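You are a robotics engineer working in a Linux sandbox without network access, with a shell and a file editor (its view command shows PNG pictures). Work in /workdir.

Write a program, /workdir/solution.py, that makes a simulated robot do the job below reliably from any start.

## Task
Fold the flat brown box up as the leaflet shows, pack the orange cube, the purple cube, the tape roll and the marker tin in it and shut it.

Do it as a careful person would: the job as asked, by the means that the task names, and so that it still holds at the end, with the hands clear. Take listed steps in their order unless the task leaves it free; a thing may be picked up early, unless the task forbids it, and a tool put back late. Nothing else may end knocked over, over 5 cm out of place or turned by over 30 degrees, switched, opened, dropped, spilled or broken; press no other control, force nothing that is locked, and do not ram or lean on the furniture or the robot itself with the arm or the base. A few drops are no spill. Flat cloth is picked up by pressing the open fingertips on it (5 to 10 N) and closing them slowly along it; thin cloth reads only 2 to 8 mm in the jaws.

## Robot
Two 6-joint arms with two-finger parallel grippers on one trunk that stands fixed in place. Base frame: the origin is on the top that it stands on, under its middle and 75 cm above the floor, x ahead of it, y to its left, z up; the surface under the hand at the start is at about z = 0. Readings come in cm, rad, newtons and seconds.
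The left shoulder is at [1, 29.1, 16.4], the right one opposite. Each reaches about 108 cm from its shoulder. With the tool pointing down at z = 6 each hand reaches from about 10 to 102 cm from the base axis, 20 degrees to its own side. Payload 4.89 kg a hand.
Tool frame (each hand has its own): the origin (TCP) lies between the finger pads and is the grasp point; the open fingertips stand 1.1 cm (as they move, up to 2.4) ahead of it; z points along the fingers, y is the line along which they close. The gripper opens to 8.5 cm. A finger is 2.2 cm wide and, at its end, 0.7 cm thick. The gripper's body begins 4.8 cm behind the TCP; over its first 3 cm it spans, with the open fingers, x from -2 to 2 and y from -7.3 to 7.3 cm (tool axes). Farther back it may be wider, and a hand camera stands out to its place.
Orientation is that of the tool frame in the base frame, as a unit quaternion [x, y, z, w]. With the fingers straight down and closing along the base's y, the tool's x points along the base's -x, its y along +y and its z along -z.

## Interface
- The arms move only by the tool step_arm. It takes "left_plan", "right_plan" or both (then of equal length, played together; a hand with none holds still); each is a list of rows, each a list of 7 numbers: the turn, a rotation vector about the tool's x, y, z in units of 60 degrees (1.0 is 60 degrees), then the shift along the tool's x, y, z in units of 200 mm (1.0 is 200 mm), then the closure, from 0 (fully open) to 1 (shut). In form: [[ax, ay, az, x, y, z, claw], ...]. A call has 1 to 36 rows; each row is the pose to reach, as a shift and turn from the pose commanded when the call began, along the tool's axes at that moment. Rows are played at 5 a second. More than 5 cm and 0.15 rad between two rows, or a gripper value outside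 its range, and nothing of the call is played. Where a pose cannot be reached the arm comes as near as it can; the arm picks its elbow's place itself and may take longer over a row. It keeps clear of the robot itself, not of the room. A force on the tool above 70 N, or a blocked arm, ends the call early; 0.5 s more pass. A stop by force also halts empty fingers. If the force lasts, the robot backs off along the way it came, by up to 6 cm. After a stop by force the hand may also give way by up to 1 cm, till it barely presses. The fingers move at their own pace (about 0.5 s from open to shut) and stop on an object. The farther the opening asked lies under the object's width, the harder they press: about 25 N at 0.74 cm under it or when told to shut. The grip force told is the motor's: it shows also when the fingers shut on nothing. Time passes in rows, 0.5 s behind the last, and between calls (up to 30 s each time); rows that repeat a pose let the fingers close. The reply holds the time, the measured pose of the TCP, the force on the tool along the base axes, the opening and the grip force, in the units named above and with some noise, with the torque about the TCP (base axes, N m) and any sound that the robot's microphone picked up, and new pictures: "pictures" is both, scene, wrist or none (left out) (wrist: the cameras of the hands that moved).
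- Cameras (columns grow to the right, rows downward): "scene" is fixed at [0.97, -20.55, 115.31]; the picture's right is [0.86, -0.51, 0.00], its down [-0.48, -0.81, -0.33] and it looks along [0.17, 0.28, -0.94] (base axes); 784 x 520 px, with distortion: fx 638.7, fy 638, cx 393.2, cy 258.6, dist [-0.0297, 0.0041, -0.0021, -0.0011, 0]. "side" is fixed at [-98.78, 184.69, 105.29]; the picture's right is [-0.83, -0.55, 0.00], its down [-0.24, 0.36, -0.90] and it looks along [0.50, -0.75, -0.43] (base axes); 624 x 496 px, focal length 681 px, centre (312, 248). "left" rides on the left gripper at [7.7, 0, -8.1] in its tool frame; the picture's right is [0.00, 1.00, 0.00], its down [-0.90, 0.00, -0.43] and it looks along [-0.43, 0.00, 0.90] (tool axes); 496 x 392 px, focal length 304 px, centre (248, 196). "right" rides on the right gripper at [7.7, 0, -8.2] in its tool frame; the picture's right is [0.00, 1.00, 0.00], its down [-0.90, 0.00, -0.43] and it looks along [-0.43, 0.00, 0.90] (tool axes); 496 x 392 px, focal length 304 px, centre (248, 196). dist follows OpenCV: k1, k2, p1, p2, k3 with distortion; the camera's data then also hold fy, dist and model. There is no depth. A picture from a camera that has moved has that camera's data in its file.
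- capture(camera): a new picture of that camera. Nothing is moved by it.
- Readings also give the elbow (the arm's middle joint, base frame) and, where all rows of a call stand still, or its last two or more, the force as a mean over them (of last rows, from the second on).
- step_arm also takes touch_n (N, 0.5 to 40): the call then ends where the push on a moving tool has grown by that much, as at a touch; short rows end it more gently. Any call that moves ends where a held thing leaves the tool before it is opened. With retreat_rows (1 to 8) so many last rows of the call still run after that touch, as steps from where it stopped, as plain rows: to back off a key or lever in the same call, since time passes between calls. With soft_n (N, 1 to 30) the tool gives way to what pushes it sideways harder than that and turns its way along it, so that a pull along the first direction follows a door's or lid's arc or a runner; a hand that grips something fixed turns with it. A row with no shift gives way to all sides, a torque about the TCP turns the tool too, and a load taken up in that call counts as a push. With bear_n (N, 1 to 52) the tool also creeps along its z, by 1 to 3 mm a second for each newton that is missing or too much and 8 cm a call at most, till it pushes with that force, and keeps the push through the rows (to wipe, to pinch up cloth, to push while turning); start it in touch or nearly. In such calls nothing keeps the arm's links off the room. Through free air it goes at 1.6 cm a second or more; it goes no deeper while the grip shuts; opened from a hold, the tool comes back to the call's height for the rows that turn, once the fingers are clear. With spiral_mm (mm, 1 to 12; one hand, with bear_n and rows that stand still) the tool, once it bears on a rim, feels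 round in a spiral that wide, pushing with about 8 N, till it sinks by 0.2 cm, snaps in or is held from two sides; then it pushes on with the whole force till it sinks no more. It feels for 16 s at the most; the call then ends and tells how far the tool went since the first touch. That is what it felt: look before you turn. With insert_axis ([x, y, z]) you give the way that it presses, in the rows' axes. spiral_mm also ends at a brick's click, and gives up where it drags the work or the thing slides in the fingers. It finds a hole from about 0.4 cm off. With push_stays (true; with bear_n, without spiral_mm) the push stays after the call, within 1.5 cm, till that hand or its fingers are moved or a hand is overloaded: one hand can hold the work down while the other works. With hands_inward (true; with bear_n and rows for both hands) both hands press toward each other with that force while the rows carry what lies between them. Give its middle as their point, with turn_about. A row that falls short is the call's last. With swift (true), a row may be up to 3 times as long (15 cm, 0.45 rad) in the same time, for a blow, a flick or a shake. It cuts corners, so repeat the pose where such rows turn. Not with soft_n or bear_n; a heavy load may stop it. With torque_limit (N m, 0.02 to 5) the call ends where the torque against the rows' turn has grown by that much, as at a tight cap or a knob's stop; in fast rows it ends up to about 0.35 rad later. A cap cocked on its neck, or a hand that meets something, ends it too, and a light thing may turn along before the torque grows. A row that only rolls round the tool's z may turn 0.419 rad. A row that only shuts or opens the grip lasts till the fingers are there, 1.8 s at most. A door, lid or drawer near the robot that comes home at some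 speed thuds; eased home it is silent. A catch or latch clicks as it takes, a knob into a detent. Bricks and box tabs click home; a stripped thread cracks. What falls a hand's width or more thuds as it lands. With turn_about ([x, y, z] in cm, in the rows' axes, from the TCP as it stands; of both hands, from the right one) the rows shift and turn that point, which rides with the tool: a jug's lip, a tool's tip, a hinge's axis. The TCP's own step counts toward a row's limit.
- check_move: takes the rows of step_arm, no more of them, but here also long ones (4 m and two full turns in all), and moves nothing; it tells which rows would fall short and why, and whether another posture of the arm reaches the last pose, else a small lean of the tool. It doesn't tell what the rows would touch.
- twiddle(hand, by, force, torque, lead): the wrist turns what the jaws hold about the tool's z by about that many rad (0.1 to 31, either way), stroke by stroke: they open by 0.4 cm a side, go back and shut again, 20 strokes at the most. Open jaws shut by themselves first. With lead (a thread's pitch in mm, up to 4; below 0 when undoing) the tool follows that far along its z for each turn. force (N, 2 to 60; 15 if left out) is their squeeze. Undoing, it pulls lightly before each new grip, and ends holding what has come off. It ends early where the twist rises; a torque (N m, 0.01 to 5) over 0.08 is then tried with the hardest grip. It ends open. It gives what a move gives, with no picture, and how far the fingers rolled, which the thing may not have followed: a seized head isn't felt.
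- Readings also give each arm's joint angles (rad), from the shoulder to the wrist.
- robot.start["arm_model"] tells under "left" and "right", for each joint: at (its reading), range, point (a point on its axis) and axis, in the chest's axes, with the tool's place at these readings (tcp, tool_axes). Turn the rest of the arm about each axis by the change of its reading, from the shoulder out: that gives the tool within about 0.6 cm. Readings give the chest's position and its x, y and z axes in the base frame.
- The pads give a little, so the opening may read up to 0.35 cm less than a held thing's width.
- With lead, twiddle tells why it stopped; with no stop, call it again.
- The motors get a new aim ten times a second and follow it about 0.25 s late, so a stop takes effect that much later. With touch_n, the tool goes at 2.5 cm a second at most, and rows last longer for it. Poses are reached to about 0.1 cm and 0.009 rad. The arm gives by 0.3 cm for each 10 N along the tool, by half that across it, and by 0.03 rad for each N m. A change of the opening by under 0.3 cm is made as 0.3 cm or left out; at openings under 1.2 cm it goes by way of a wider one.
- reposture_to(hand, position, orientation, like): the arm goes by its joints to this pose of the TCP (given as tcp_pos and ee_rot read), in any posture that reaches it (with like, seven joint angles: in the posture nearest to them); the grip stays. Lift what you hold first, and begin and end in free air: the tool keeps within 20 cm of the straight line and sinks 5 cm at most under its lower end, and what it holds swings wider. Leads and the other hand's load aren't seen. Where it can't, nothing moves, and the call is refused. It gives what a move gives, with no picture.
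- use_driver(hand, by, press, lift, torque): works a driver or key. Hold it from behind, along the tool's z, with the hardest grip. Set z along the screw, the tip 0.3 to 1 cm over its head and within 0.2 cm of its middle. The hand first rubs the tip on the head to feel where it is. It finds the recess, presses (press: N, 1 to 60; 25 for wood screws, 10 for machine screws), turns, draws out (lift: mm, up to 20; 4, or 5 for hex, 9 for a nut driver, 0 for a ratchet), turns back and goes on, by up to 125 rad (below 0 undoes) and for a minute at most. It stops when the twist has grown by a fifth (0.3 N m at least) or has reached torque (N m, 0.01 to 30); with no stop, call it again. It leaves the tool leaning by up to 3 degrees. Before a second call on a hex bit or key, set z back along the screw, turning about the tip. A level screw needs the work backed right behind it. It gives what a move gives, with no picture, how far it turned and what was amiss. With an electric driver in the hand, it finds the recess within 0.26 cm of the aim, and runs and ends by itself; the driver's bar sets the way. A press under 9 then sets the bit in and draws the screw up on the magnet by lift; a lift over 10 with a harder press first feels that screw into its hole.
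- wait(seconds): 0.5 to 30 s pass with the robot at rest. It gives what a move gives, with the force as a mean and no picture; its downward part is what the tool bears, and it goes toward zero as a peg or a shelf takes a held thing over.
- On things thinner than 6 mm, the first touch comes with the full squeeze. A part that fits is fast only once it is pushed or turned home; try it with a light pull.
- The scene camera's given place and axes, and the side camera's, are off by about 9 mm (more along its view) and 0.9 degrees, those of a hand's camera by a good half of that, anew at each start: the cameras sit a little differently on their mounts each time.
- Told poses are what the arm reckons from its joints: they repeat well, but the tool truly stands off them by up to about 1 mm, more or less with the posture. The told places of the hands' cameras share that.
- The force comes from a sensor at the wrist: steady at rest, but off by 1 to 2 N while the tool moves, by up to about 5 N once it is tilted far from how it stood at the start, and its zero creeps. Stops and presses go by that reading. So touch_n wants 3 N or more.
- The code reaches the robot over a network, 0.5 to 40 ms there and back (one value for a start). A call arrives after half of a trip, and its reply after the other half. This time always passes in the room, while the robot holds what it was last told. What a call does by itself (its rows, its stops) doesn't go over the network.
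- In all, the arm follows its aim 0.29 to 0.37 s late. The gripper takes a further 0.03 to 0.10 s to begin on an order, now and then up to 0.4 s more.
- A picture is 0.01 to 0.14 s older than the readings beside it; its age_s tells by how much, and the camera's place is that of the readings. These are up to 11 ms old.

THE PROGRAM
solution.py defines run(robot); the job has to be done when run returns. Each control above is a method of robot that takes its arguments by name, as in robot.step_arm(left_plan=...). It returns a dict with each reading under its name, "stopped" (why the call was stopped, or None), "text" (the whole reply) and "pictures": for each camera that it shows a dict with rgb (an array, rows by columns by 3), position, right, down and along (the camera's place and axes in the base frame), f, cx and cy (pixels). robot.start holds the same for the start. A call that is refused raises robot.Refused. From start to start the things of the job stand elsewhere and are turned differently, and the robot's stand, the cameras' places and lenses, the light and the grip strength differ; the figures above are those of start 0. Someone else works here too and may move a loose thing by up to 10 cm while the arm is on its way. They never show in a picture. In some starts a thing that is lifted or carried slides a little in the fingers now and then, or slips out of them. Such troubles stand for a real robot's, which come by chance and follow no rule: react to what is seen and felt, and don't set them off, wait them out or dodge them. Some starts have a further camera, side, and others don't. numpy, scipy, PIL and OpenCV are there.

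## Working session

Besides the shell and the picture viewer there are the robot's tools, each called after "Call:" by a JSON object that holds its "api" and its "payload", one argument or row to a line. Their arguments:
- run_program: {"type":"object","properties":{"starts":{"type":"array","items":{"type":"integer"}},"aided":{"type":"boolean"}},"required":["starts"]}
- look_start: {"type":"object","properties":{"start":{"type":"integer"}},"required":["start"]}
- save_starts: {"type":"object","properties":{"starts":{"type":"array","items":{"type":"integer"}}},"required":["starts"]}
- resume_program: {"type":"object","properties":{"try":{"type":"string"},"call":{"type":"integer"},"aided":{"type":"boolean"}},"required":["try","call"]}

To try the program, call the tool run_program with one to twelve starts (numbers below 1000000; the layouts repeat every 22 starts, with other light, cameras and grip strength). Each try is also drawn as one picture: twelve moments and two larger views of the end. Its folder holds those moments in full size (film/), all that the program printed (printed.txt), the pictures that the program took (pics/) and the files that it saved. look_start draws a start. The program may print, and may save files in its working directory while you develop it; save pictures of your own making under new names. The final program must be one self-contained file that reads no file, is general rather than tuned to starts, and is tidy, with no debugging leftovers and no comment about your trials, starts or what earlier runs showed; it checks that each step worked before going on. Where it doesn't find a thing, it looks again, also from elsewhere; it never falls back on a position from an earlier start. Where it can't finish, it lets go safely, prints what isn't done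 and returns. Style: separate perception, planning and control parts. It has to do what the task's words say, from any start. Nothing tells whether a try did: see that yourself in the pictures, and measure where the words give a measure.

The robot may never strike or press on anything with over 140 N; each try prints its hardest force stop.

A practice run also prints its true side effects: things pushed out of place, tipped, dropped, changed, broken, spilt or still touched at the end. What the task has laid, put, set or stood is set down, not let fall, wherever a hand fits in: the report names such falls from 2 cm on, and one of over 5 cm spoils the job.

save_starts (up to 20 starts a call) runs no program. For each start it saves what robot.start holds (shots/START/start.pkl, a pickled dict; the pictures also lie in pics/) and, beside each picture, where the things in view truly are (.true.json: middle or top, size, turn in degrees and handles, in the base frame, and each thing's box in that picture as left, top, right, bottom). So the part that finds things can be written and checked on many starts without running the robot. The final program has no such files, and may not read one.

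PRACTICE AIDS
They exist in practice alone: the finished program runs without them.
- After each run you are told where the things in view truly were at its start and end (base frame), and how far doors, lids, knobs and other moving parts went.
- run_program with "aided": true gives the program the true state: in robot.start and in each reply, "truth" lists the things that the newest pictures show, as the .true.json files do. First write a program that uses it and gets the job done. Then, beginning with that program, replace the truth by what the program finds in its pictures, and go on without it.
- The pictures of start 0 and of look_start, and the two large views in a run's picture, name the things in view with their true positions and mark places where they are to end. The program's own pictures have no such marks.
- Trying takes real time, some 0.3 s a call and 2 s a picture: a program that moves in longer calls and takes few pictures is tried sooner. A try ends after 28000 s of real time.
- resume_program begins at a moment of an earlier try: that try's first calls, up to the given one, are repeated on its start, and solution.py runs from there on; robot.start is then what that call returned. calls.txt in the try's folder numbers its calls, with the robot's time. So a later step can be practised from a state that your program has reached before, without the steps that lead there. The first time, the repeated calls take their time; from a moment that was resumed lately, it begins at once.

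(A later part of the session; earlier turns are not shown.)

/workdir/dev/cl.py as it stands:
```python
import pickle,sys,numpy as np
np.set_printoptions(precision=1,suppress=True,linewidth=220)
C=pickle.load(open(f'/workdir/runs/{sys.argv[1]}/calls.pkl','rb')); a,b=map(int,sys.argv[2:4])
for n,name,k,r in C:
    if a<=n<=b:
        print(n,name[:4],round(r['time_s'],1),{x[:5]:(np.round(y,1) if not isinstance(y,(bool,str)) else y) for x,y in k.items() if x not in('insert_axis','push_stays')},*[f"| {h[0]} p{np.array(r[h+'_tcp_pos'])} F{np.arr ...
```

```bash
cd /workdir && cut -c1-200 runs/112_start106/debug.txt | head -90
```

```text
   pattern leaflet 0.91
   survey fit 0.99 0.9 591.0
   pattern leaflet 0.96
   pattern tray 1.0
     = find_furniture True call 32 log 11 ([13.0, 19.7], 16)
   pattern orange cube 0.62
   pattern purple cube 0.61
   pattern tape roll 0.48
   pattern marker tin 0.97
   view right 0.84 0
   pattern tape roll 0.66
   view left 0.51 0
   view left 0.5 0
   view right 0.47 0
   view right 0.45 1
   survey fit 0.99 0.95 1004.5
   pattern leaflet 0.95
   pattern tray 1.0
     = find_furniture True call 44 log 16 ([13.0, 19.7], 16)
plan right side right 3.0 1.4 off -5 z [ 0.   0.2 -1. ] t 116
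   confirm 0.99 0.99 50.0 0.09 0.2
   pin [-6.6 -5.1  0.4] [ 0.2 -0.  -1. ] [-0.9  5.7 47.9]
RETRY the card's edge is not where it was seen
   view left 0.61 0
   fit 1.0 0.95 117.0 {'right side': -2}
     = find_box True call 60 log 19 ([13.0, 19.6], 17)
plan right side right 3.0 1.4 off -5 z [ 0.   0.2 -1. ] t 163
   confirm 0.99 0.99 52.5 0.02 0.0
   pin [-6.6 -5.1  0.5] [ 0.2 -0.  -1. ] [-1.5  3.6 46.6]
RETRY the card's edge is not where it was seen
   view left 0.61 0
   fit 0.99 0.95 117.5 {'right side': -2}
     = find_box True call 75 log 22 ([13.0, 19.6], 17)
plan right side right 3.0 1.4 off -5 z [ 0.   0.2 -1. ] t 186
   confirm 0.99 0.99 55.5 0.04 0.0
   pin [-6.6 -5.   0.5] [ 0.2 -0.  -1. ] [-1.3  6.4 48. ]
RETRY the card's edge is not where it was seen
   view left 0.61 0
   fit 1.0 0.95 117.0 {'right side': -2}
     = find_box True call 90 log 25 ([13.0, 19.7], 17)
plan right side right 3.0 1.4 off -5 z [ 0.   0.2 -1. ] t 208
   confirm 0.99 0.99 51.0 0.05 0.0
   pin [-6.6 -5.   0.5] [ 0.2 -0.  -1. ] [-2.3  4.9 46. ]
RETRY the card's edge is not where it was seen
   view left 0.61 0
   fit 0.99 0.95 119.0 {'right side': -2}
     = find_box True call 105 log 28 ([13.0, 19.7], 17)
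plan right side right 3.0 1.4 off -5 z [ 0.   0.2 -1. ] t 231
   confirm 0.99 0.99 51.5 0.06 0.4
   pin [-6.6 -5.   0.4] [ 0.2 -0.  -1. ] [-0.7  6.3 46.5]
RETRY the card's edge is not where it was seen
   view left 0.61 0
   fit 0.99 0.95 117.0 {'right side': -2}
     = find_box True call 120 log 31 ([13.0, 19.8], 17)
plan right side right 3.0 1.4 off -5 z [ 0.   0.2 -1. ] t 254
   confirm 0.99 0.99 50.0 0.06 0.3
   pin [-6.6 -5.1  0.4] [ 0.2 -0.  -1. ] [-1.   5.  48.4]
RETRY the card's edge is not where it was seen
   view left 0.61 0
   fit 1.0 0.95 115.5 {'right side': -2}
     = find_box True call 135 log 34 ([13.0, 19.8], 16)
plan right side right 3.0 1.4 off -5 z [ 0.   0.2 -1. ] t 278
   confirm 0.99 0.99 50.5 0.06 0.3
   pin [-6.6 -5.1  0.4] [ 0.2 -0.  -1. ] [-1.9  3.2 46.7]
RETRY the card's edge is not where it was seen
   view left 0.61 0
   fit 0.99 0.95 117.5 {'right side': -2}
     = find_box True call 150 log 37 ([13.0, 19.9], 16)
TRACE Traceback (most recent call last):
  File "solution.py", line 2448, in run
    step()
    ~~~~^^
  File "solution.py", line 2400, in fold_body
    self.work(lambda: self.unfolded(SIDES), flap_stroke, lambda plan: self.fold_flap(plan, 6.0))
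    ~~~~~~~~~^^^^^^^^^^^^^^^^^^^^^^^^^^^^^^^^^^^^^^^^^^^^^^^^^^^^^^^^^^^^^^^^^^^^^^^^^^^^^^^^^^^
  File "solution.py", line 2396, in work
    raise Failed(f"{todo()[0]}: {trouble}")
<run_path>.Failed: right side: the card's edge is not where it was seen

Stopped, because right side: the card's edge is not where it was seen. Not done: fold the box's walls; fold its lid; pack the goods; shut the box
real 458.6713972091675
```

```bash
cd /workdir && sed -n '/^plan flap/,$p' runs/112_start88/debug.txt | cut -c1-200 | head -130
```

```text
plan flap left 3.0 2.7 off 0 z [ 0.  0. -1.] t 614
   confirm 1.0 0.99 50.0 0.3 0.2
   pin [-0.  18.7  0.4] [ 0.   0.2 -1. ] [-6.  -5.6 48.3]
   edge [ 0.03 38.03 -0.26] [0.9 4.1 0.2]
   edge [ 0.03 38.01 -0.26] [ 0.3 11.4 -0.1]
   edge [ 0.04 37.99 -0.26] [ 0.4 12.8  0. ]
   edge [ 0.03 37.98 -0.26] [ 1.1 14.8  0.1]
   peak [-0.  33.3  3.7] F [ 6.   0.6 20.7] w 0.0 call 270
   view right 0.7 0
   fit 1.0 0.99 124.0 {'flap': 58}
     = find_box True call 274 log 49 ([22.9, 7.8], 75)
slack left wing
   grip? left 2 [ 0.9 -0.1 -0.3] -1.3 -2.9
   grip? right -2 [-0.9 -0.1 -0.3] -1.2 -2.7
  move to [21.  1.] 100.0 for right wing 1.1
   confirm 1.0 0.99 30.5 0.12 0.2
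   view right 0.8 0
   fit 1.0 0.97 127.0 {}
     = find_box True call 284 log 51 ([21.0, 0.8], 101)
plan right wing right 1.5 -0.0 off -2 z [ 0.3 -0.2 -0.9] t 711
   confirm 1.0 0.98 66.5 0.11 0.2
   pin [ 5.  -4.   0.4] [ 0.1  0.1 -1. ] [-4.5  3.2 38.9]
   bears [ 0.   -0.6  -0.15]
   on [-2.  30.3  0.5] F [1.2 4.  2.6] w 6.53 call 298
   ridden [-2.   3.4 17.1] F [-1.1 -1.6  1. ] w 6.43 call 299
   grip 0.0 29.8
RETRY the lid is not between the fingers
   view right 0.83 0
   fit 1.0 0.98 89.5 {'back': 1, 'lid': 0, 'flap': 59}
     = find_box True call 317 log 54 ([21.2, 0.9], 101)
plan right wing right 1.5 -0.0 off -2 z [ 0.3 -0.2 -0.9] t 781
   confirm 0.99 0.98 64.0 0.16 0.1
   pin [ 5.  -4.   0.4] [ 0.1  0.1 -1. ] [-3.9  3.1 39.1]
   bears [-0.   -0.36 -0.03]
   on [-2.  30.4  0.8] F [0.9 0.6 3.9] w 6.49 call 330
   ridden [-2.   3.4 17. ] F [-0.8 -1.7  1. ] w 6.49 call 331
   grip 0.0 27.2
RETRY the lid is not between the fingers
   view right 0.83 0
   fit 1.0 0.98 87.0 {'back': 1, 'lid': 0, 'flap': 59}
     = find_box True call 349 log 57 ([21.3, 0.9], 101)
plan right wing right 1.6 0.1 off -2 z [ 0.3 -0.2 -0.9] t 845
   confirm 0.99 0.98 65.0 0.18 0.1
   pin [ 4.9 -4.1  0.4] [ 0.1  0.1 -1. ] [-2.4  2.  40.5]
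   bears [-0.02 -0.33 -0.06]
   on [-2.  30.4  0.8] F [0.6 0.7 2.7] w 6.43 call 362
   ridden [-2.   3.3 17. ] F [-0.5 -1.6  0.9] w 6.39 call 363
   grip 0.0 30.0
RETRY the lid is not between the fingers
   view right 0.84 0
   fit 1.0 0.98 87.5 {'back': 1, 'lid': 0, 'flap': 59}
     = find_box True call 381 log 60 ([21.3, 0.9], 101)
plan right wing right 1.7 0.1 off -2 z [ 0.3 -0.2 -0.9] t 910
   confirm 0.99 0.98 65.0 0.17 0.1
   pin [ 5.  -4.   0.4] [ 0.1  0.1 -1. ] [-4.2  3.5 39.2]
   bears [-0.02 -0.34 -0.03]
   on [-2.  30.4  0.8] F [0.8 1.2 2.4] w 6.43 call 394
   ridden [-2.1  3.3 17. ] F [-0.2 -1.8  1. ] w 6.39 call 395
   grip 0.0 27.5
RETRY the lid is not between the fingers
   view right 0.84 0
   fit 1.0 0.98 87.0 {'back': 1, 'lid': 0, 'flap': 59}
     = find_box True call 413 log 63 ([21.4, 0.9], 101)
plan right wing right 1.8 0.2 off -2 z [ 0.3 -0.2 -0.9] t 973
   confirm 0.99 0.98 66.0 0.19 0.1
   pin [ 4.9 -4.   0.4] [ 0.1  0.1 -1. ] [-4.8  2.4 39.5]
   bears [ 0.01 -0.32 -0.08]
   on [-2.  30.4  0.8] F [0.9 1.  2.7] w 6.43 call 426
   ridden [-1.9  3.4 17.2] F [-0.3 -1.6  0.7] w 6.39 call 427
   grip 0.0 30.0
RETRY the lid is not between the fingers
   view right 0.84 0
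   fit 1.0 0.98 88.5 {'back': 2, 'lid': -1, 'flap': 60}
     = find_box True call 445 log 66 ([21.4, 0.9], 101)
plan right wing right 1.8 0.3 off -2 z [ 0.3 -0.2 -0.9] t 1037
   confirm 0.99 0.98 64.5 0.18 0.1
   pin [ 5.  -4.   0.4] [ 0.1  0.1 -1. ] [-4.6  3.5 39.2]
   bears [-0.05 -0.36 -0.12]
   on [-2.1 30.4  0.8] F [1.4 0.8 3.3] w 6.49 call 458
   ridden [-2.1  3.4 17.2] F [-0.2 -1.7  1.2] w 6.43 call 459
   grip 0.0 29.2
RETRY the lid is not between the fingers
   view right 0.84 0
   fit 0.99 0.98 88.5 {'back': 2, 'lid': -1, 'flap': 59}
     = find_box True call 477 log 69 ([21.4, 1.0], 102)
plan right wing right 1.9 0.3 off -2 z [ 0.3 -0.2 -0.9] t 1101
   confirm 0.99 0.98 65.0 0.15 0.1
   pin [ 5.  -4.   0.4] [ 0.1  0.1 -1. ] [-4.4  3.2 39.2]
   bears [-0.01 -0.34 -0.07]
   on [-2.  30.4  0.8] F [1.6 0.5 2.2] w 6.49 call 490
   ridden [-1.9  3.4 17.2] F [ 0.1 -2.1  0.9] w 6.43 call 491
   grip 0.0 27.1
RETRY the lid is not between the fingers
   view right 0.84 0
   fit 0.99 0.98 88.0 {'back': 1, 'lid': -1, 'flap': 59}
     = find_box True call 509 log 72 ([21.5, 1.0], 102)
TRACE Traceback (most recent call last):
  File "solution.py", line 2448, in run
    step()
    ~~~~^^
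  File "solution.py", line 2411, in fold_lid
    self.work(lambda: self.unfolded(WINGS, SLACK_WING), stroke_for, self.fold_back_and_wings,
    ~~~~~~~~~^^^^^^^^^^^^^^^^^^^^^^^^^^^^^^^^^^^^^^^^^^^^^^^^^^^^^^^^^^^^^^^^^^^^^^^^^^^^^^^^
              claw_for(RIDING_WIDTH))
              ^^^^^^^^^^^^^^^^^^^^^^^
  File "solution.py", line 2396, in work
    raise Failed(f"{todo()[0]}: {trouble}")
<run_path>.Failed: right wing: the lid is not between the fingers

Stopped, because right wing: the lid is not between the fingers. Not done: fold its lid; pack the goods; shut the box
real 1785.0206661224365
```

```bash
cd /workdir; wc -l src/*.py; python3 dev/cl.py 112_start106 45 62
```

```text
    19 src/00_head.py
   364 src/10_geometry.py
   296 src/20_perception.py
   121 src/30_motion.py
   677 src/40_strokes.py
   159 src/50_control.py
   111 src/55_eyes.py
   581 src/60_folder.py
   127 src/70_job.py
  2455 total
45 step 134.7 {} | l p[ 5.4 24.2 30. ] F[1.5 1.2 0.9] w8.5 g0.0 | r p[28.4 28.6 18.1] F[0.3 0.5 0.5] w0.0 g24.1  
46 step 139.3 {} | l p[ 5.4 24.2 30. ] F[1.2 1.  1.1] w8.5 g0.0 | r p[29.8 19.1 10.3] F[ 0.5  0.  -0.1] w0.0 g24.5  
47 step 144.0 {} | l p[ 7.7 12.9  9.6] F[1.4 0.5 0.5] w0.0 g24.1 | r p[29.8 19.1 10.3] F[ 0.3  0.3 -0.4] w0.0 g24.0  
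50 step 145.8 {} | l p[ 7.6 12.8  3.3] F[1.4 0.2 1.7] w0.0 g23.9 | r p[29.8 19.1 10.3] F[0.4 0.  0.3] w0.0 g24.4  
51 step 147.8 {'touch': np.float64(4.0)} | l p[ 7.6 12.8  2.9] F[1.3 1.4 2.5] w0.0 g23.9 | r p[29.8 19.1 10.3] F[ 0.8 -0.1 -0.1] w0.0 g24.6 stopped in row 8 (left hand): the force on the tool changed  
52 step 150.5 {'bear_': np.float64(47.0)} | l p[ 7.6 12.7  2.7] F[ 0.4 10.2 46.4] w0.0 g20.1 | r p[29.8 19.1 10.3] F[ 0.6  0.3 -0.1] w0.0 g24.2  
53 step 151.9 {'bear_': np.float64(47.0)} | l p[ 7.6 12.7  2.7] F[-0.9  5.7 47.9] w0.0 g20.2 | r p[29.8 19.1 10.3] F[ 0.5  0.2 -0.1] w0.0 g24.4  
54 step 154.0 {} | l p[ 7.6 12.7  2.7] F[-0.9  5.6 47.8] w0.0 g20.3 | r p[29.9 18.9  2.9] F[0.4 0.3 0.6] w0.0 g24.3  
55 step 155.6 {'touch': np.float64(4.0)} | l p[ 7.6 12.7  2.7] F[-1.   5.7 48. ] w0.0 g19.5 | r p[29.9 18.9  2.6] F[0.4 0.5 0.2] w0.0 g24.6 stopped in row 5 (right hand): the force on the tool changed 
56 step 157.2 {} | l p[ 7.6 13.   9.9] F[1.7 1.  0.3] w0.0 g24.1 | r p[29.9 18.9  2.6] F[0.3 0.2 0.1] w0.0 g24.6  
57 step 158.7 {} | l p[ 7.5 13.  16.9] F[1.2 0.7 0.8] w0.0 g24.3 | r p[29.9 18.9  2.6] F[0.1 0.4 0. ] w0.0 g24.7  
58 step 160.1 {} | l p[ 7.5 13.  16.9] F[1.1 0.8 1. ] w0.0 g24.1 | r p[29.9 18.9  9.6] F[ 0.7 -0.3 -0.8] w0.0 g24.1  
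59 step 162.7 {} | l p[ 5.8 14.8 38.2] F[ 0.8 -0.1 -0.8] w0.0 g24.1 | r p[29.9 18.9  9.6] F[ 0.   0.1 -0.3] w0.0 g24.2  
61 step 164.2 {} | l p[ 5.8 14.8 38.2] F[ 0.9  0.  -0.8] w0.0 g24.9 | r p[29.8 19.  10.3] F[ 0.1  0.3 -0.4] w0.0 g24.1  
62 step 167.1 {} | l p[ 7.7 12.8  9.7] F[1.6 0.3 0.6] w0.0 g24.3 | r p[29.8 19.  10.3] F[ 0.3  0.  -0.5] w0.0 g24.2  
```

```bash
cd /workdir; cat src/60_folder.py
```

```text
# ======================================================================================
# Control: getting the hands and the box into place
# ======================================================================================
PARKING = np.array([[pan, lift, elbow, lift + elbow, np.pi / 2, 0.0] for pan in np.arange(-1.8, 1.5, 0.2)
                    for lift, elbow in ((-0.3, 1.75), (-0.5, 1.7), (0.1, 1.3))])


class Bench:
    """The two hands at the box. Points and orientations are given in the box's frame."""

    def __init__(self, arms, scene, eyes):
        self.arms, self.scene, self.eyes = arms, scene, eyes

    def tip(self, hand):
        return apply(np.linalg.inv(self.scene.box), self.arms.tip(hand))

    def unfolded(self, names, least=70):
        return [name for name in names if self.scene.angles[name] < least]

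    def direction(self, v):
        return self.scene.box[:3, :3] @ v

    def trace(self, hand, points, R, claw=1.0, finger=0, step=0.8, settle=0, **options):
        """Takes the fingertips through points."""
        claws = np.broadcast_to(claw, len(points))
        poses = [self.scene.box @ at_tip(p, R, c, finger) for p, c in zip(points, claws)]
        return self.arms.follow(hand, poses, claws, step, settle, **options)

    def release(self, hand):
        if self.arms.pressing[hand]:
            self.arms.withdraw(hand, 7 * Z)

    def step_aside(self, hand, busy, places=()):
        """Parks a hand clear of `busy`, the balls of the other arm's coming poses, and of the box's coming places."""
        arms = self.arms
        self.release(hand)
        parking = np.vstack([arms.joints(hand), PARKING])
        parking[:, 5] = np.clip(parking[0, 5], -2.0, 2.0)
        balls = balls_of(hand, parking, arms.claw[hand])
        rooms = [ball_gaps(balls, GUARD, each, GUARD)
                 for each in [*np.reshape(busy, (-1, len(RADII), 3)), arms.balls(other(hand))]]
        rooms += [clearance(replace(self.scene, box=box), hand, parking, arms.claw[hand])
                  for box in [self.scene.box, *places]]
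        room, effort = np.min(rooms, 0), np.abs(parking - parking[0])[:, :3].sum(1)
        for i in np.argsort(effort - 2 * np.minimum(room, 4))[:6]:
            if room[i] > 0 and (i == 0 or arms.travel(self.scene, hand, parking[i], arms.claw[hand])):
                return
        raise Failed(f"the {hand} arm has no free way to step aside")

    def bring(self, hand, goal, claw, later=(), places=()):
        """Takes a hand to a pose in the base frame. The other arm makes room for it, for its `later` poses,
        and for the box in the `places` that it is to pass."""
        arms = self.arms
        self.release(hand)
        busy = balls_of(hand, joints_for(hand, np.array([goal, *later])), claw)
        crowded = len(places) or ball_gaps(busy, GUARD, arms.balls(other(hand)), GUARD).min() < 1.0
        if not crowded and arms.travel(self.scene, hand, goal, claw):
            return
        self.step_aside(other(hand), busy, places)
        if not arms.travel(self.scene, hand, goal, claw):
            passing = balls_of(hand, joint_line(arms.joints(hand), joints_for(hand, goal), 0.3), claw)
            self.step_aside(other(hand), np.concatenate([busy, passing]), places)
            self.reach(hand, goal, claw)

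    def reach(self, hand, goal, claw=1.0):
        """Takes a hand to a pose in the base frame while the other stays where it is."""
        if not self.arms.travel(self.scene, hand, goal, claw):
            raise Failed(f"the {hand} hand has no free way to its work")

    def bring_both(self, plan, claw):
        """Takes the worker and its helper to their first poses, beginning with the one whose pose is freer."""
        goals = {plan.hand: (self.scene.box @ plan.work[0], claw),
                 other(plan.hand): (self.scene.box @ plan.helps[0][0], 1.0)}

        def apart(hand):
            there = balls_of(hand, joints_for(hand, goals[hand][0]), 1.0)
            return ball_gaps(there, GUARD, self.arms.balls(other(hand)), GUARD)

        for first in sorted(HANDS, key=apart, reverse=True):
            self.bring(first, *goals[first])
            if self.arms.travel(self.scene, other(first), *goals[other(first)]):
                return
        raise Failed("the hands have no free way to their work")

    def back_off(self):
        """After a mishap: sets down what is carried, lets go of the box and lifts both hands."""
        arms = self.arms
        for hand in HANDS:
            self.release(hand)
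        for hand in HANDS:
            if arms.carrying[hand]:
                arms.carrying[hand] = False
                if arms.width(hand) > 1.5:
                    arms.feel(hand, -arms.tip(hand)[2] * Z, step=0.4)
            if arms.width(hand) > 0.12 and (arms.squeeze(hand) > 3 or arms.width(hand) < 3):
                arms.grip(hand, claw_for(max(arms.width(hand) + 2.0, 5.0)))
            if arms.tip(hand)[2] < 26:
                arms.withdraw(hand, 7 * Z)

    def view(self, points, distances, hands=HANDS, elsewhere=False, shapes=()):
        """Takes one hand's camera to where it has a good view of the points; returns that hand.
        If it is to look from `elsewhere`, the hand has to turn well away from how it stands."""
        arms = self.arms
        for hand in HANDS:
            self.release(hand)
        for attempt in range(3):
            views = []
            for hand in (hand for hand in hands if not arms.carrying[hand]):
                found = plan_views(self.scene, hand, arms.joints(hand), arms.claw[hand], arms.balls(other(hand)),
                                   points, distances, shapes)
                views += [view for view in found if not elsewhere or gap(view[2], arms.pose(hand))[1] > 1.3][:3]
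            for merit, hand, goal in sorted(views, key=lambda view: -view[0]):
                if (merit > 0.45 or attempt == 2) and arms.travel(self.scene, hand, goal, arms.claw[hand]):
                    print('   view', hand, round(merit, 2), attempt)
                    return hand
            middle = points.mean(0)
            near, far = sorted(HANDS, key=lambda hand: np.linalg.norm((arms.tip(hand) - middle)[:2]))
            with suppress(Failed):
                self.step_aside(near if attempt else far, [np.linspace(middle, middle + 60 * Z, len(RADII))])
        raise Failed("no hand gets a view")

    def inspect(self, *outcomes):
        """Looks at the box, and updates where it lies and which of these sets of crease angles it shows."""
        angles, sights = self.scene.angles, []
        outcomes = outcomes or [{name: angles[name] for name in ("back", "lid") if slope(angles) > 10}]
        points = [box_points(angles)[::6]]
        points += [apply(panel_frame(name, angles), edge_points(PANELS[name].outline, 1.5, 0)) for name in outcomes[0]]
        for attempt in range(4):
            hand = self.view(apply(self.scene.box, np.concatenate(points)), (34, 42, 50)[attempt // 2:],
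                             elsewhere=attempt > 0, shapes=[{**angles, **outcome} for outcome in outcomes])
            sights = sights[-1:] + [self.eyes.look(hand)]
            if self.eyes.find_box(sights, outcomes, (14, 14, 48) if attempt < 2 else (24, 24, 180)):
                return
        raise Failed("the box is not seen as it should be")

    def pin(self, hand, keys, force=40.0):
        """Presses the box down with the shut fingers, from the first key pose at the second."""
        target = self.scene.box @ keys[1]
        self.arms.follow(hand, [shifted(target, 0.8 * Z)], step=1.5)
        if not self.arms.feel(hand, -1.6 * Z):
            raise Failed("there is nothing to press on")
        self.arms.press(hand, force)
        print('   pin', self.tip(hand).round(1), keys[1][:3, 2].round(1), self.arms.force(hand))

    def slide(self, way):
        """Slides the box along a way, as far as one grip takes it."""
        arms, scene = self.arms, self.scene
        for hand, keys, claw, count in plan_slides(scene, way):
            poses = way[:count] @ keys[1]
            with suppress(Failed):
                self.bring(hand, scene.box @ keys[0], claw, poses[::-3], way[:count][::-2])
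                break
        else:
            raise Failed("no hand can slide the box")
        if not self.eyes.confirm_box([hand]):
            return
        if claw:
            arms.follow(hand, [scene.box @ keys[1]], step=1.5)
            arms.follow(hand, [arms.aim[hand]] * 3, [claw_for(1.4), claw_for(0.9), 1.0], settle=1)
            if arms.width(hand) < 0.12:
                arms.withdraw(hand, 7 * Z)
                raise Failed("the wall is not between the fingers")
            if arms.follow(hand, [*poses[2::2], poses[-1]], step=2.5, settle=1, touch_n=12.0):
                print('   BUMP', arms.force(hand))
                count = 1 + np.argmin([gap(T, arms.pose(hand))[0] + 15 * gap(T, arms.pose(hand))[1] for T in poses])
            arms.grip(hand, claw)
        else:
            self.drag(hand, way[:count], keys[1])
        scene.box = way[count - 1]
        arms.withdraw(hand, 7 * Z)

    def drag(self, hand, way, grip):
        """Drags the flat blank by friction; the fingers slip a little, so they go farther than it should."""
        arms = self.arms
        arms.follow(hand, [shifted(self.scene.box @ grip, 0.8 * Z)], step=1.5)
        if not arms.feel(hand, -1.6 * Z):
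            raise Failed("there is nothing to press on")
        arms.shift(hand, -0.45 * Z, settle=2)
        sunk = (arms.aim[hand] - way[0] @ grip)[2, 3] * Z
        arms.follow(hand, shifted(way[1:] @ grip, sunk), step=1.5, settle=2)

    def tow(self, way, hand, hold):
        """Takes the box along a way by the lid that a hand holds."""
        self.step_aside(other(hand), balls_of(hand, joints_for(hand, way[::3] @ hold), 1.0), way[::3])
        self.arms.follow(hand, way[1:] @ hold, step=1.2, settle=2)
        self.scene.box = way[-1]

    def make_room(self, strokes_for, holding=None):
        """Moves the box, if need be, to where one of the strokes has room. Returns the plan."""
        scene, goal = self.scene, None
        for attempt in range(10):
            strokes, table = strokes_for(), Table(scene, holding)
            fitting = [stroke for stroke in strokes
                       if table.room_at(scene.box[None], stroke.points)[0] > (-1.2 if holding else -0.3)]
            plans = [plan_stroke(scene, stroke) for stroke in fitting]
            plan = max(filter(None, plans), key=lambda plan: plan.score, default=None)
            if plan is not None and plan.score > 1.0:
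                return plan
            table.explore()
            if goal is None or not np.isfinite(table.effort[goal[1]]) or table.is_near(goal[1]):
                goal = table.best_of(strokes)
            if goal is None:
                if plan is None or plan.room < 0:
                    raise Failed(f"there is no place with room for the {strokes[0].name}")
                return plan
            if plan and plan.room > min(0.2, goal[2].room - 0.3) and plan.score > goal[2].score - 0.5 - attempt / 10:
                return plan
            print('  move to', table.place(goal[1])[:2, 3], yaw_of(table.place(goal[1])).round(), 'for', goal[2].stroke.name, round(goal[2].room, 1))
            if holding:
                self.tow(table.way_to(goal[1]), *holding)
            else:
                self.slide(table.way_to(goal[1]))
                self.inspect()
        raise Failed("the box does not come to a place with room to work")

    def take_up(self, strokes_for, claw=1.0):
        """Makes room for one of the strokes and brings both hands there. Returns the plan."""
        for _ in range(4):
            plan = self.make_room(strokes_for)
            print('plan', plan.stroke.name, plan.hand, round(plan.room, 1), round(plan.score, 1), 'off', plan.offset, 'z', plan.work[0][:3, 2].round(1), 't', round(self.arms.reply['time_s']))
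            self.bring_both(plan, claw)
            if self.eyes.confirm_box(HANDS):
                return plan
            self.inspect()
        raise Failed("the box does not stay where it was seen")


# ======================================================================================
# Control: the folds
# ======================================================================================
class Folder(Bench):
    """Carries out the planned strokes."""

    def find_edge(self, hand, R, flap, offset, deg):
        """Feels for the edge of a flap that stands at about this angle, and returns the angle that it has.
        A flap that is a little off the table meets the fingers' thicker part, so they try again higher up."""
        arms, inward = self.arms, self.direction(-flap.outward)
        edge = flap_point(flap, offset, *flap.length * heading(deg)[:2])
        self.trace(hand, [edge * [1, 1, 0] + 1.6 * flap.outward + 0.6 * Z], R, step=2.0, settle=3)
        zero, beyond = arms.force(hand), lambda: (self.tip(hand) - edge) @ flap.outward
        on_table = arms.feel(hand, -1.2 * Z)
        if self.tip(hand)[2] > 0.26:
            raise Failed("the card's edge is not where it was seen")
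        if edge[2] > 0.3 or not on_table:
            arms.shift(hand, (edge[2] - np.interp(deg, [8, 14], [0.25, 0.9]) - self.tip(hand)[2]) * Z)
        while arms.feel(hand, (beyond() + 0.1) * inward, 6.0) and beyond() > FINGER + 0.24 and deg < 10:
            arms.follow(hand, [shifted(arms.aim[hand], by - 0.3 * inward) for by in (0 * Z, 0.25 * Z)], settle=1)
            deg += np.degrees(0.3 / flap.length)
            print('   higher', self.tip(hand).round(2), deg)
        arms.shift(hand, 0.1 * inward - 0.03 * Z, settle=2)
        while beyond() > -0.3:
            push = arms.force(hand) - zero
            missing = 14.5 - deg / 5 + push @ inward + 0.6 * max(push[2], 0)
            print('   edge', self.tip(hand).round(2), (self.scene.box[:3, :3].T @ push).round(1))
            if missing < 1.0:
                return deg
            arms.shift(hand, min(0.025 * missing + 0.03, 0.2) * inward, settle=2)
        raise Failed("the card's edge is not where it was seen")

    def fold_flap(self, plan, hold):
        """Bears on a flap's edge, so that friction takes it along, folds it over and holds it while the crease sets."""
        hand, name, R = plan.hand, plan.stroke.name, plan.work[0][:3, :3]
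        flap, peak, start = FLAPS[name], PEAKS[name.split()[-1]], max(self.scene.angles[name], 0.0)
        self.pin(other(hand), plan.helps[0], 47.0)
        if start > 30:
            edge = flap_point(flap, plan.offset, *flap.length * heading(start)[:2]) + FINGER * flap.outward - 0.9 * Z
            self.trace(hand, [edge + 2.0 * flap.outward], R, step=2.0)
        else:
            start = self.find_edge(hand, R, flap, plan.offset, start)
            edge = apply(np.linalg.inv(self.scene.box) @ self.arms.aim[hand], [0, 0, tip_ahead(1.0)])
        swept = [(flap.length - 0.45) * (heading(deg) - heading(start)) for deg in np.arange(start, 101, 5)]
< truncated lines 272-314 >
...e(hand, [(x, -17, 7.5)], R, step=2.0)
        arc = [(x, -10.2 + 3.4 * sin - 0.5 * cos, 5.6 + 3.0 * cos + 0.3 * sin)
               for cos, sin, _ in map(heading, range(15, 96, 10))]
        self.trace(hand, [(x, -12, 8), (x, -10.7, 8.4), *arc], R)
        self.eyes.check(self.scene, 'arc', hand)
        inside, wide = int(np.sign(R[1, 1])), claw_for(5.0)
        self.trace(hand, [(x, -6.2, 6.3)] * 8, R, np.linspace(1, wide, 8), inside)
        self.trace(hand, [(x, -5.6, 4.0), (x, -5.6, 2.0)], R, wide, inside, step=0.4)
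        self.eyes.check(self.scene, 'down', hand)
        pinch = lambda widths: self.trace(hand, [(x, -10.1 + max(w, 0.95) / 2, 2.0) for w in widths], R,
                                          [claw_for(w) for w in widths], step=0.2, settle=3)
        pinch((3.5, 2.5, 1.8))
        self.eyes.check(self.scene, 'pinch', hand)
        self.release(helper)
        for width in (1.3, 1.0, 0.7, 0.0):
            pinch((width,))
        self.eyes.check(self.scene, 'pinched', hand)
        self.scene.angles.update(front=90, rim=90, inner=90)
        self.latch(hand, shifted(plan.helps[1], [0, 0.2, 0.3]), clicks + 2)
        arms.grip(hand, claw_for(3.0))
        arms.withdraw(hand, 9 * Z)

    def latch(self, pincher, keys, clicks):
        """Presses on the rim while the pinch is eased and renewed, until the tabs have clicked and the rim is level."""
        arms, hand = self.arms, other(pincher)
        self.reach(hand, self.scene.box @ keys[0])
        for _ in range(3):
            self.pin(hand, keys, 46.0)
            for width in (1.3, 1.0, 0.0) * 3:
                arms.grip(pincher, claw_for(width))
            self.eyes.check(self.scene, 'ratchet', hand)
            astray = max(RIM_Y - self.tip(hand)[1], 0.0)
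            self.release(hand)
            if arms.clicks >= clicks and astray < 0.3:
                return
            keys = shifted(keys, 0.4 * astray * Y)

    def ride(self, plan):
        """Bears on the lid's far edge with the inside of the rear finger and so swings the lid up.
        Returns the hand's orientation without the lean that the ride adds."""
        arms, hand, box = self.arms, plan.hand, self.scene.box
        points, leans = riding_way(self.scene.angles)
        R = turn(X, leans[0]) @ plan.work[0][:3, :3]
        poses = np.array([box @ riding_pose(R, point + plan.offset * X, lean) for point, lean in zip(points, leans)])
        self.pin(other(hand), plan.helps[0])
        arms.follow(hand, [box @ plan.work[1]], step=2.0, settle=1)
        if not arms.feel(hand, -0.7 * Z):
            droop = np.interp(apply(box, points[0])[0], [TABLE_REAR - 20, TABLE_REAR - 9], [1.0, -0.05])
            arms.shift(hand, -droop * Z)
        arms.shift(hand, self.direction(-2.0 * Y), step=0.5, settle=1)
        arms.feel(hand, self.direction(-1.6 * Y), 5.0)
        print('   bears',box[:3,:3].T@(arms.aim[hand]-poses[0])[:3,3])
        found = (arms.aim[hand] - poses[0])[:3, 3] + self.direction(-0.05 * Y)
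        self.eyes.check(self.scene, 'on', hand)
        fading = np.clip(np.linspace(1.5, -1.5, len(poses)), 0, 1)[:, None]
        arms.follow(hand, shifted(poses, fading * found), step=1.5, settle=2)
        self.eyes.check(self.scene, 'ridden', hand)
        return R

    def take_lid(self, hand, poses):
        """Squeezes the flap to the upright lid, which folds it, and takes hold of both."""
        arms = self.arms
        for goal, (*_, width) in zip(poses, SQUEEZING):
            arms.follow(hand, [self.scene.box @ goal], claw_for(width), step=0.4, settle=2)
            if arms.width(hand) > width + 0.7:
                raise Failed("the flap does not fold between the fingers")
        for _ in range(3):
            arms.grip(hand, 1.0)
            print('   grip', arms.width(hand), arms.squeeze(hand))
            if arms.squeeze(hand) > 10:
                break
            arms.grip(hand, claw_for(1.3))
        self.check_lid(hand)

    def check_lid(self, holder):
        if not 0.45 < self.arms.width(holder) < 1.6:
            raise Failed("the lid is not between the fingers")

    def grip_height(self, hand, R, x):
        """How far above its usual place the hand holds the lid. A lid that a raised back wall bears gives way
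        as the fingers slide down it, so it is pushed on until the wall lies on the table."""
        if not stands_up(self.scene.angles):
            return 0.0
        usual = self.scene.box @ raising_pose(R, x, 0)
        self.arms.follow(hand, [shifted(usual, -0.5 * Z)], step=0.2, touch_n=12.0)
        print('   height', (self.arms.pose(hand) - usual)[:3, 3], self.arms.force(hand))
        return (self.arms.pose(hand) - usual)[2, 3] + 0.1

    def raise_back(self, hand, R, x, higher):
        """Stands the back wall up by the held lid, pulls both straight and keeps them so while their creases set.
        Returns by how much the fingers have slid up the lid."""
        arms, squeeze = self.arms, self.arms.squeeze(hand)
        poses = shifted([self.scene.box @ raising_pose(R, x, back, squeeze) for back in range(4, 83, 6)], higher * Z)
        arms.follow(hand, poses, step=0.3, settle=2)
        pulled = 0.0
        while pulled < 1.4 and arms.force(hand)[2] > -4.0:
            print('   pull', pulled, arms.force(hand), arms.width(hand))
            arms.shift(hand, 0.25 * Z, settle=2)
            pulled += 0.25
        arms.wait(8.0)
        self.eyes.check(self.scene, 'back up', hand)
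        slid = max(pulled - 0.4, 0.0)
        arms.follow(hand, shifted(poses[-4:-3], slid * Z), step=0.7)
        return slid

    def fold_back_and_wings(self, plan):
        """Takes hold of the lid, stands the back wall up by it, and holds it while the other hand folds its wings."""
        arms, scene, hand = self.arms, self.scene, plan.hand
        R = self.ride(plan)
        try:
            arms.press(other(hand), 25.0)
            self.take_lid(hand, squeezing_poses(R, plan.offset, scene.angles))
            higher = self.grip_height(hand, R, plan.offset)
            higher += self.raise_back(hand, R, plan.offset, higher)
            hold = shifted(plan.work[-1], higher * HELD_AXES @ Z)
            arms.follow(hand, [scene.box @ hold], step=0.7, settle=1)
            scene.angles.update(HELD)
            self.release(other(hand))
            self.eyes.check(self.scene, 'held', hand)
            for _ in range(5):
                self.check_lid(hand)
                strokes = [wing_stroke(name, scene.angles, hand, hold) for name in self.unfolded(WINGS, SLACK_WING)]
                if strokes:
                    self.fold_wing(self.make_room(lambda: strokes, (hand, hold)))
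        finally:
            scene.angles.update(LET_GO)
            arms.follow(hand, [arms.aim[hand]] * 4, [claw_for(width) for width in (2.0, 3.5, 5.0, 7.0)], settle=3)
            arms.withdraw(hand, 7 * Z)

    def sweep_wing(self, holder, sign, R, peak):
        """Pushes a wing of the held lid round and returns the angle that it has reached. The push twists the lid
        in its grip and pries that open, so the holding hand turns against it by as much as its opening tells."""
        arms, up = self.arms, self.direction(HELD_AXES @ Z)
        held, width, pivot, twist = arms.aim[holder], arms.width(holder), arms.tip(holder), 0.0
        reached = -25
        for end in (10, 22, 33, 44, 56, 72, 90, 108, peak):
            count = (end - reached) // 6 + 1
            shares = np.minimum(np.arange(1, count + 3) / count, 1)
            pried = np.degrees(np.clip(arms.width(holder) - width, 0, 0.7) / 2.2)
            wanted = np.interp(end, [0, 30, 56, 90], [0, pried + 4.0, pried + 4.0, 0.5 * pried])
            pushing = [self.scene.box @ at_tip(wing_point(sign, R, deg), R)
                       for deg in reached + shares * (end - reached)]
            holding = [hinge(pivot, up, sign * deg) @ held for deg in twist + shares * (wanted - twist)]
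            try:
                arms.play(other(holder), [(T, 1.0) for T in pushing], [(T, 1.0) for T in holding])
            except FellShort:
                self.scene.trust /= 2
                print('RETRY wing fell short')
                break
            reached, twist = end, wanted
            print('      ', end, round(twist, 1), arms.width(holder), np.linalg.norm(arms.force(other(holder))).round(1), end='')
        arms.follow(holder, [held], step=0.5, settle=1)
        return reached

    def fold_wing(self, plan):
        """Folds a wing of the held lid and keeps it so while its crease sets. If it does not push back on the
        fingers then, or the grip stays pried open, the fingers have slipped past it."""
        arms, holder, name, keys = self.arms, plan.hand, plan.stroke.name, plan.helps[0]
        hand, sign, R, firm = other(holder), SIGN[name.split()[0]], keys[0][:3, :3], name != self.scene.slack_wing
        print('wing', name, round(plan.room, 1), round(plan.score, 1), 't', round(self.arms.reply['time_s']))
        peak, rest = (PEAKS["wing"], FIRM_WING) if firm else (PEAKS["slack wing"], SLACK_WING)
        self.reach(hand, self.scene.box @ keys[0])
        self.check_lid(holder)
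        self.trace(hand, [wing_point(sign, R, -25)], R, step=1.5, settle=3)
        zero, width = arms.force(hand), arms.width(holder)
        reached, slipped = self.sweep_wing(holder, sign, R, peak), False
        if reached == peak:
            if firm:
                arms.feel(hand, self.direction(HELD_AXES @ [-0.3 * sign, 0.7, 0]), 9.0)
            arms.wait(14.0 if firm else 5.0)
            slipped = np.linalg.norm(arms.force(hand) - zero) < 2.4 or arms.width(holder) >= width + 0.25
            print('   wing push', np.linalg.norm(arms.force(hand) - zero).round(1))
            self.eyes.check(self.scene, 'wing', hand)
        self.scene.angles[name] = 0.0 if slipped else rest * max(reached, 0) / peak
        way_back = np.array([wing_point(sign, R, deg) for deg in np.linspace(reached - 15, min(reached - 15, 30), 8)])
        self.trace(hand, way_back + slipped * 2.5 * HELD_AXES @ Z, R, step=1.5)

    def push_lid(self, hand, way):
        """Pushes the lid along a way, a short stretch at a time."""
        for poses in np.array_split(way, len(way) // 5):
            if self.arms.follow(hand, self.scene.box @ poses, step=0.8, touch_n=15.0):
                raise Failed("the lid is caught")
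            self.eyes.check(self.scene, 'push', hand)

    def shut(self, plan):
        """Pushes the lid up and over from behind, tucks its slack wing in and presses it down."""
        arms, hand, helper, x, R = self.arms, plan.hand, other(plan.hand), plan.offset, plan.work[0][:3, :3]
        self.pin(helper, plan.helps[0], 35.0)
        self.push_lid(hand, standing_way(R, x, self.scene.angles))
        arms.wait(5.0)
        self.push_lid(hand, shutting_way(R, x, TUCKING))
        self.scene.angles.update(back=87, lid=60)
        self.release(helper)
        above, fence = self.scene.box @ plan.helps[1]
        self.reach(helper, above)
        arms.follow(helper, [fence], step=1.5)
        self.push_lid(hand, shutting_way(R, x, SHUTTING))
        arms.feel(hand, -0.9 * Z, 5.0)
        arms.wait(6.0)
        self.eyes.check(self.scene, 'shut', hand)
        arms.withdraw(hand, 7 * Z)
        arms.withdraw(helper, self.direction([0, -2, 7]))
        arms.wait(10.0)


# ======================================================================================
# Control: the packing
# ======================================================================================
class Packer(Bench):
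    """Carries the goods into the box."""

    def take(self, plan):
        """Takes a good up where it is seen from just above."""
        arms, scene, hand, name = self.arms, self.scene, plan.hand, plan.stroke.name
        width, planned = GOODS[name].width, scene.goods[name]
        self.bring(hand, plan.offset[0], claw_for(width + 2.5), [plan.offset[1], *scene.box @ plan.work])
        found = self.eyes.find_good([self.eyes.look(hand)], name, planned, 1.5) and name in scene.goods
        if not found or gap(planned, scene.goods[name])[1] > 0.3:
            raise Failed(f"the {name} is no longer where it was seen")
        grasp = scene.goods[name] @ np.linalg.inv(planned) @ plan.offset[1]
        arms.follow(hand, [shifted(grasp, 4.5 * Z)], step=1.5)
        if arms.follow(hand, [grasp], step=0.45, settle=1, touch_n=8.0):
            raise Failed(f"the fingers do not pass the {name}")
        arms.grip(hand, 1.0)
        print('   took', name, arms.width(hand), arms.squeeze(hand), arms.force(hand))
        if abs(arms.width(hand) - width) > 0.7:
            arms.grip(hand, claw_for(width + 2.5))
            raise Failed(f"the {name} is not between the fingers")
        scene.forget(name)
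        arms.carrying[hand] = True
        arms.shift(hand, 9 * Z, step=1.5)

    def put(self, plan):
        """Sets the held good down in the box."""
        arms, scene, hand, name = self.arms, self.scene, plan.hand, plan.stroke.name
        width = GOODS[name].width
        self.bring(hand, scene.box @ plan.work[0], 1.0, scene.box @ plan.work)
        if not self.eyes.confirm_box([hand]):
            self.inspect()
            self.bring(hand, scene.box @ plan.work[0], 1.0, scene.box @ plan.work)
        if abs(arms.width(hand) - width) > 0.7:
            raise Failed(f"the {name} slipped out of the fingers")
        arms.follow(hand, [scene.box @ shifted(plan.work[1], 2.0 * Z)], step=1.5, settle=1)
        arms.feel(hand, -2.6 * Z, 4.0, 0.2)
        print('   put', name, self.tip(hand), arms.width(hand), arms.force(hand))
        arms.carrying[hand] = False
        arms.grip(hand, claw_for(width + 1.2))
        spot = planar(*arms.tip(hand)[:2], 0)
        arms.withdraw(hand, 9 * Z)
        if not self.eyes.find_good([self.eyes.look(hand)], name, spot, 5):
            raise Failed(f"the {name} is not where it was set down")

    def search(self, name, near):
        """Looks for a good near a pose, then in the box and on the tray, then all over the table."""
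        self.scene.forget(name)
        wide = [planar(x, y, 0) for y in (0, -30, 30, -60, 60) for x in (15, 42)]
        for k, place in enumerate([near, self.scene.box, self.scene.tray, near, *wide]):
            with suppress(Failed):
                hand = self.view(apply(place, ring(11.0, 2.0, 12)), (28, 36), elsewhere=k == 3)
                if self.eyes.find_good([self.eyes.look(hand)], name, place, 20):
                    return
        raise Failed(f"the {name} is nowhere to be seen")

    def count_goods(self):
        """Makes sure that all goods lie in the box."""
        sight = self.eyes.look(self.view(apply(self.scene.box, ring(9.0, 2.0, 12, True)), (28, 36)))
        for name in [name for name in GOODS if not self.eyes.find_good([sight], name, self.scene.box, 11)]:
            self.search(name, self.scene.box)
```

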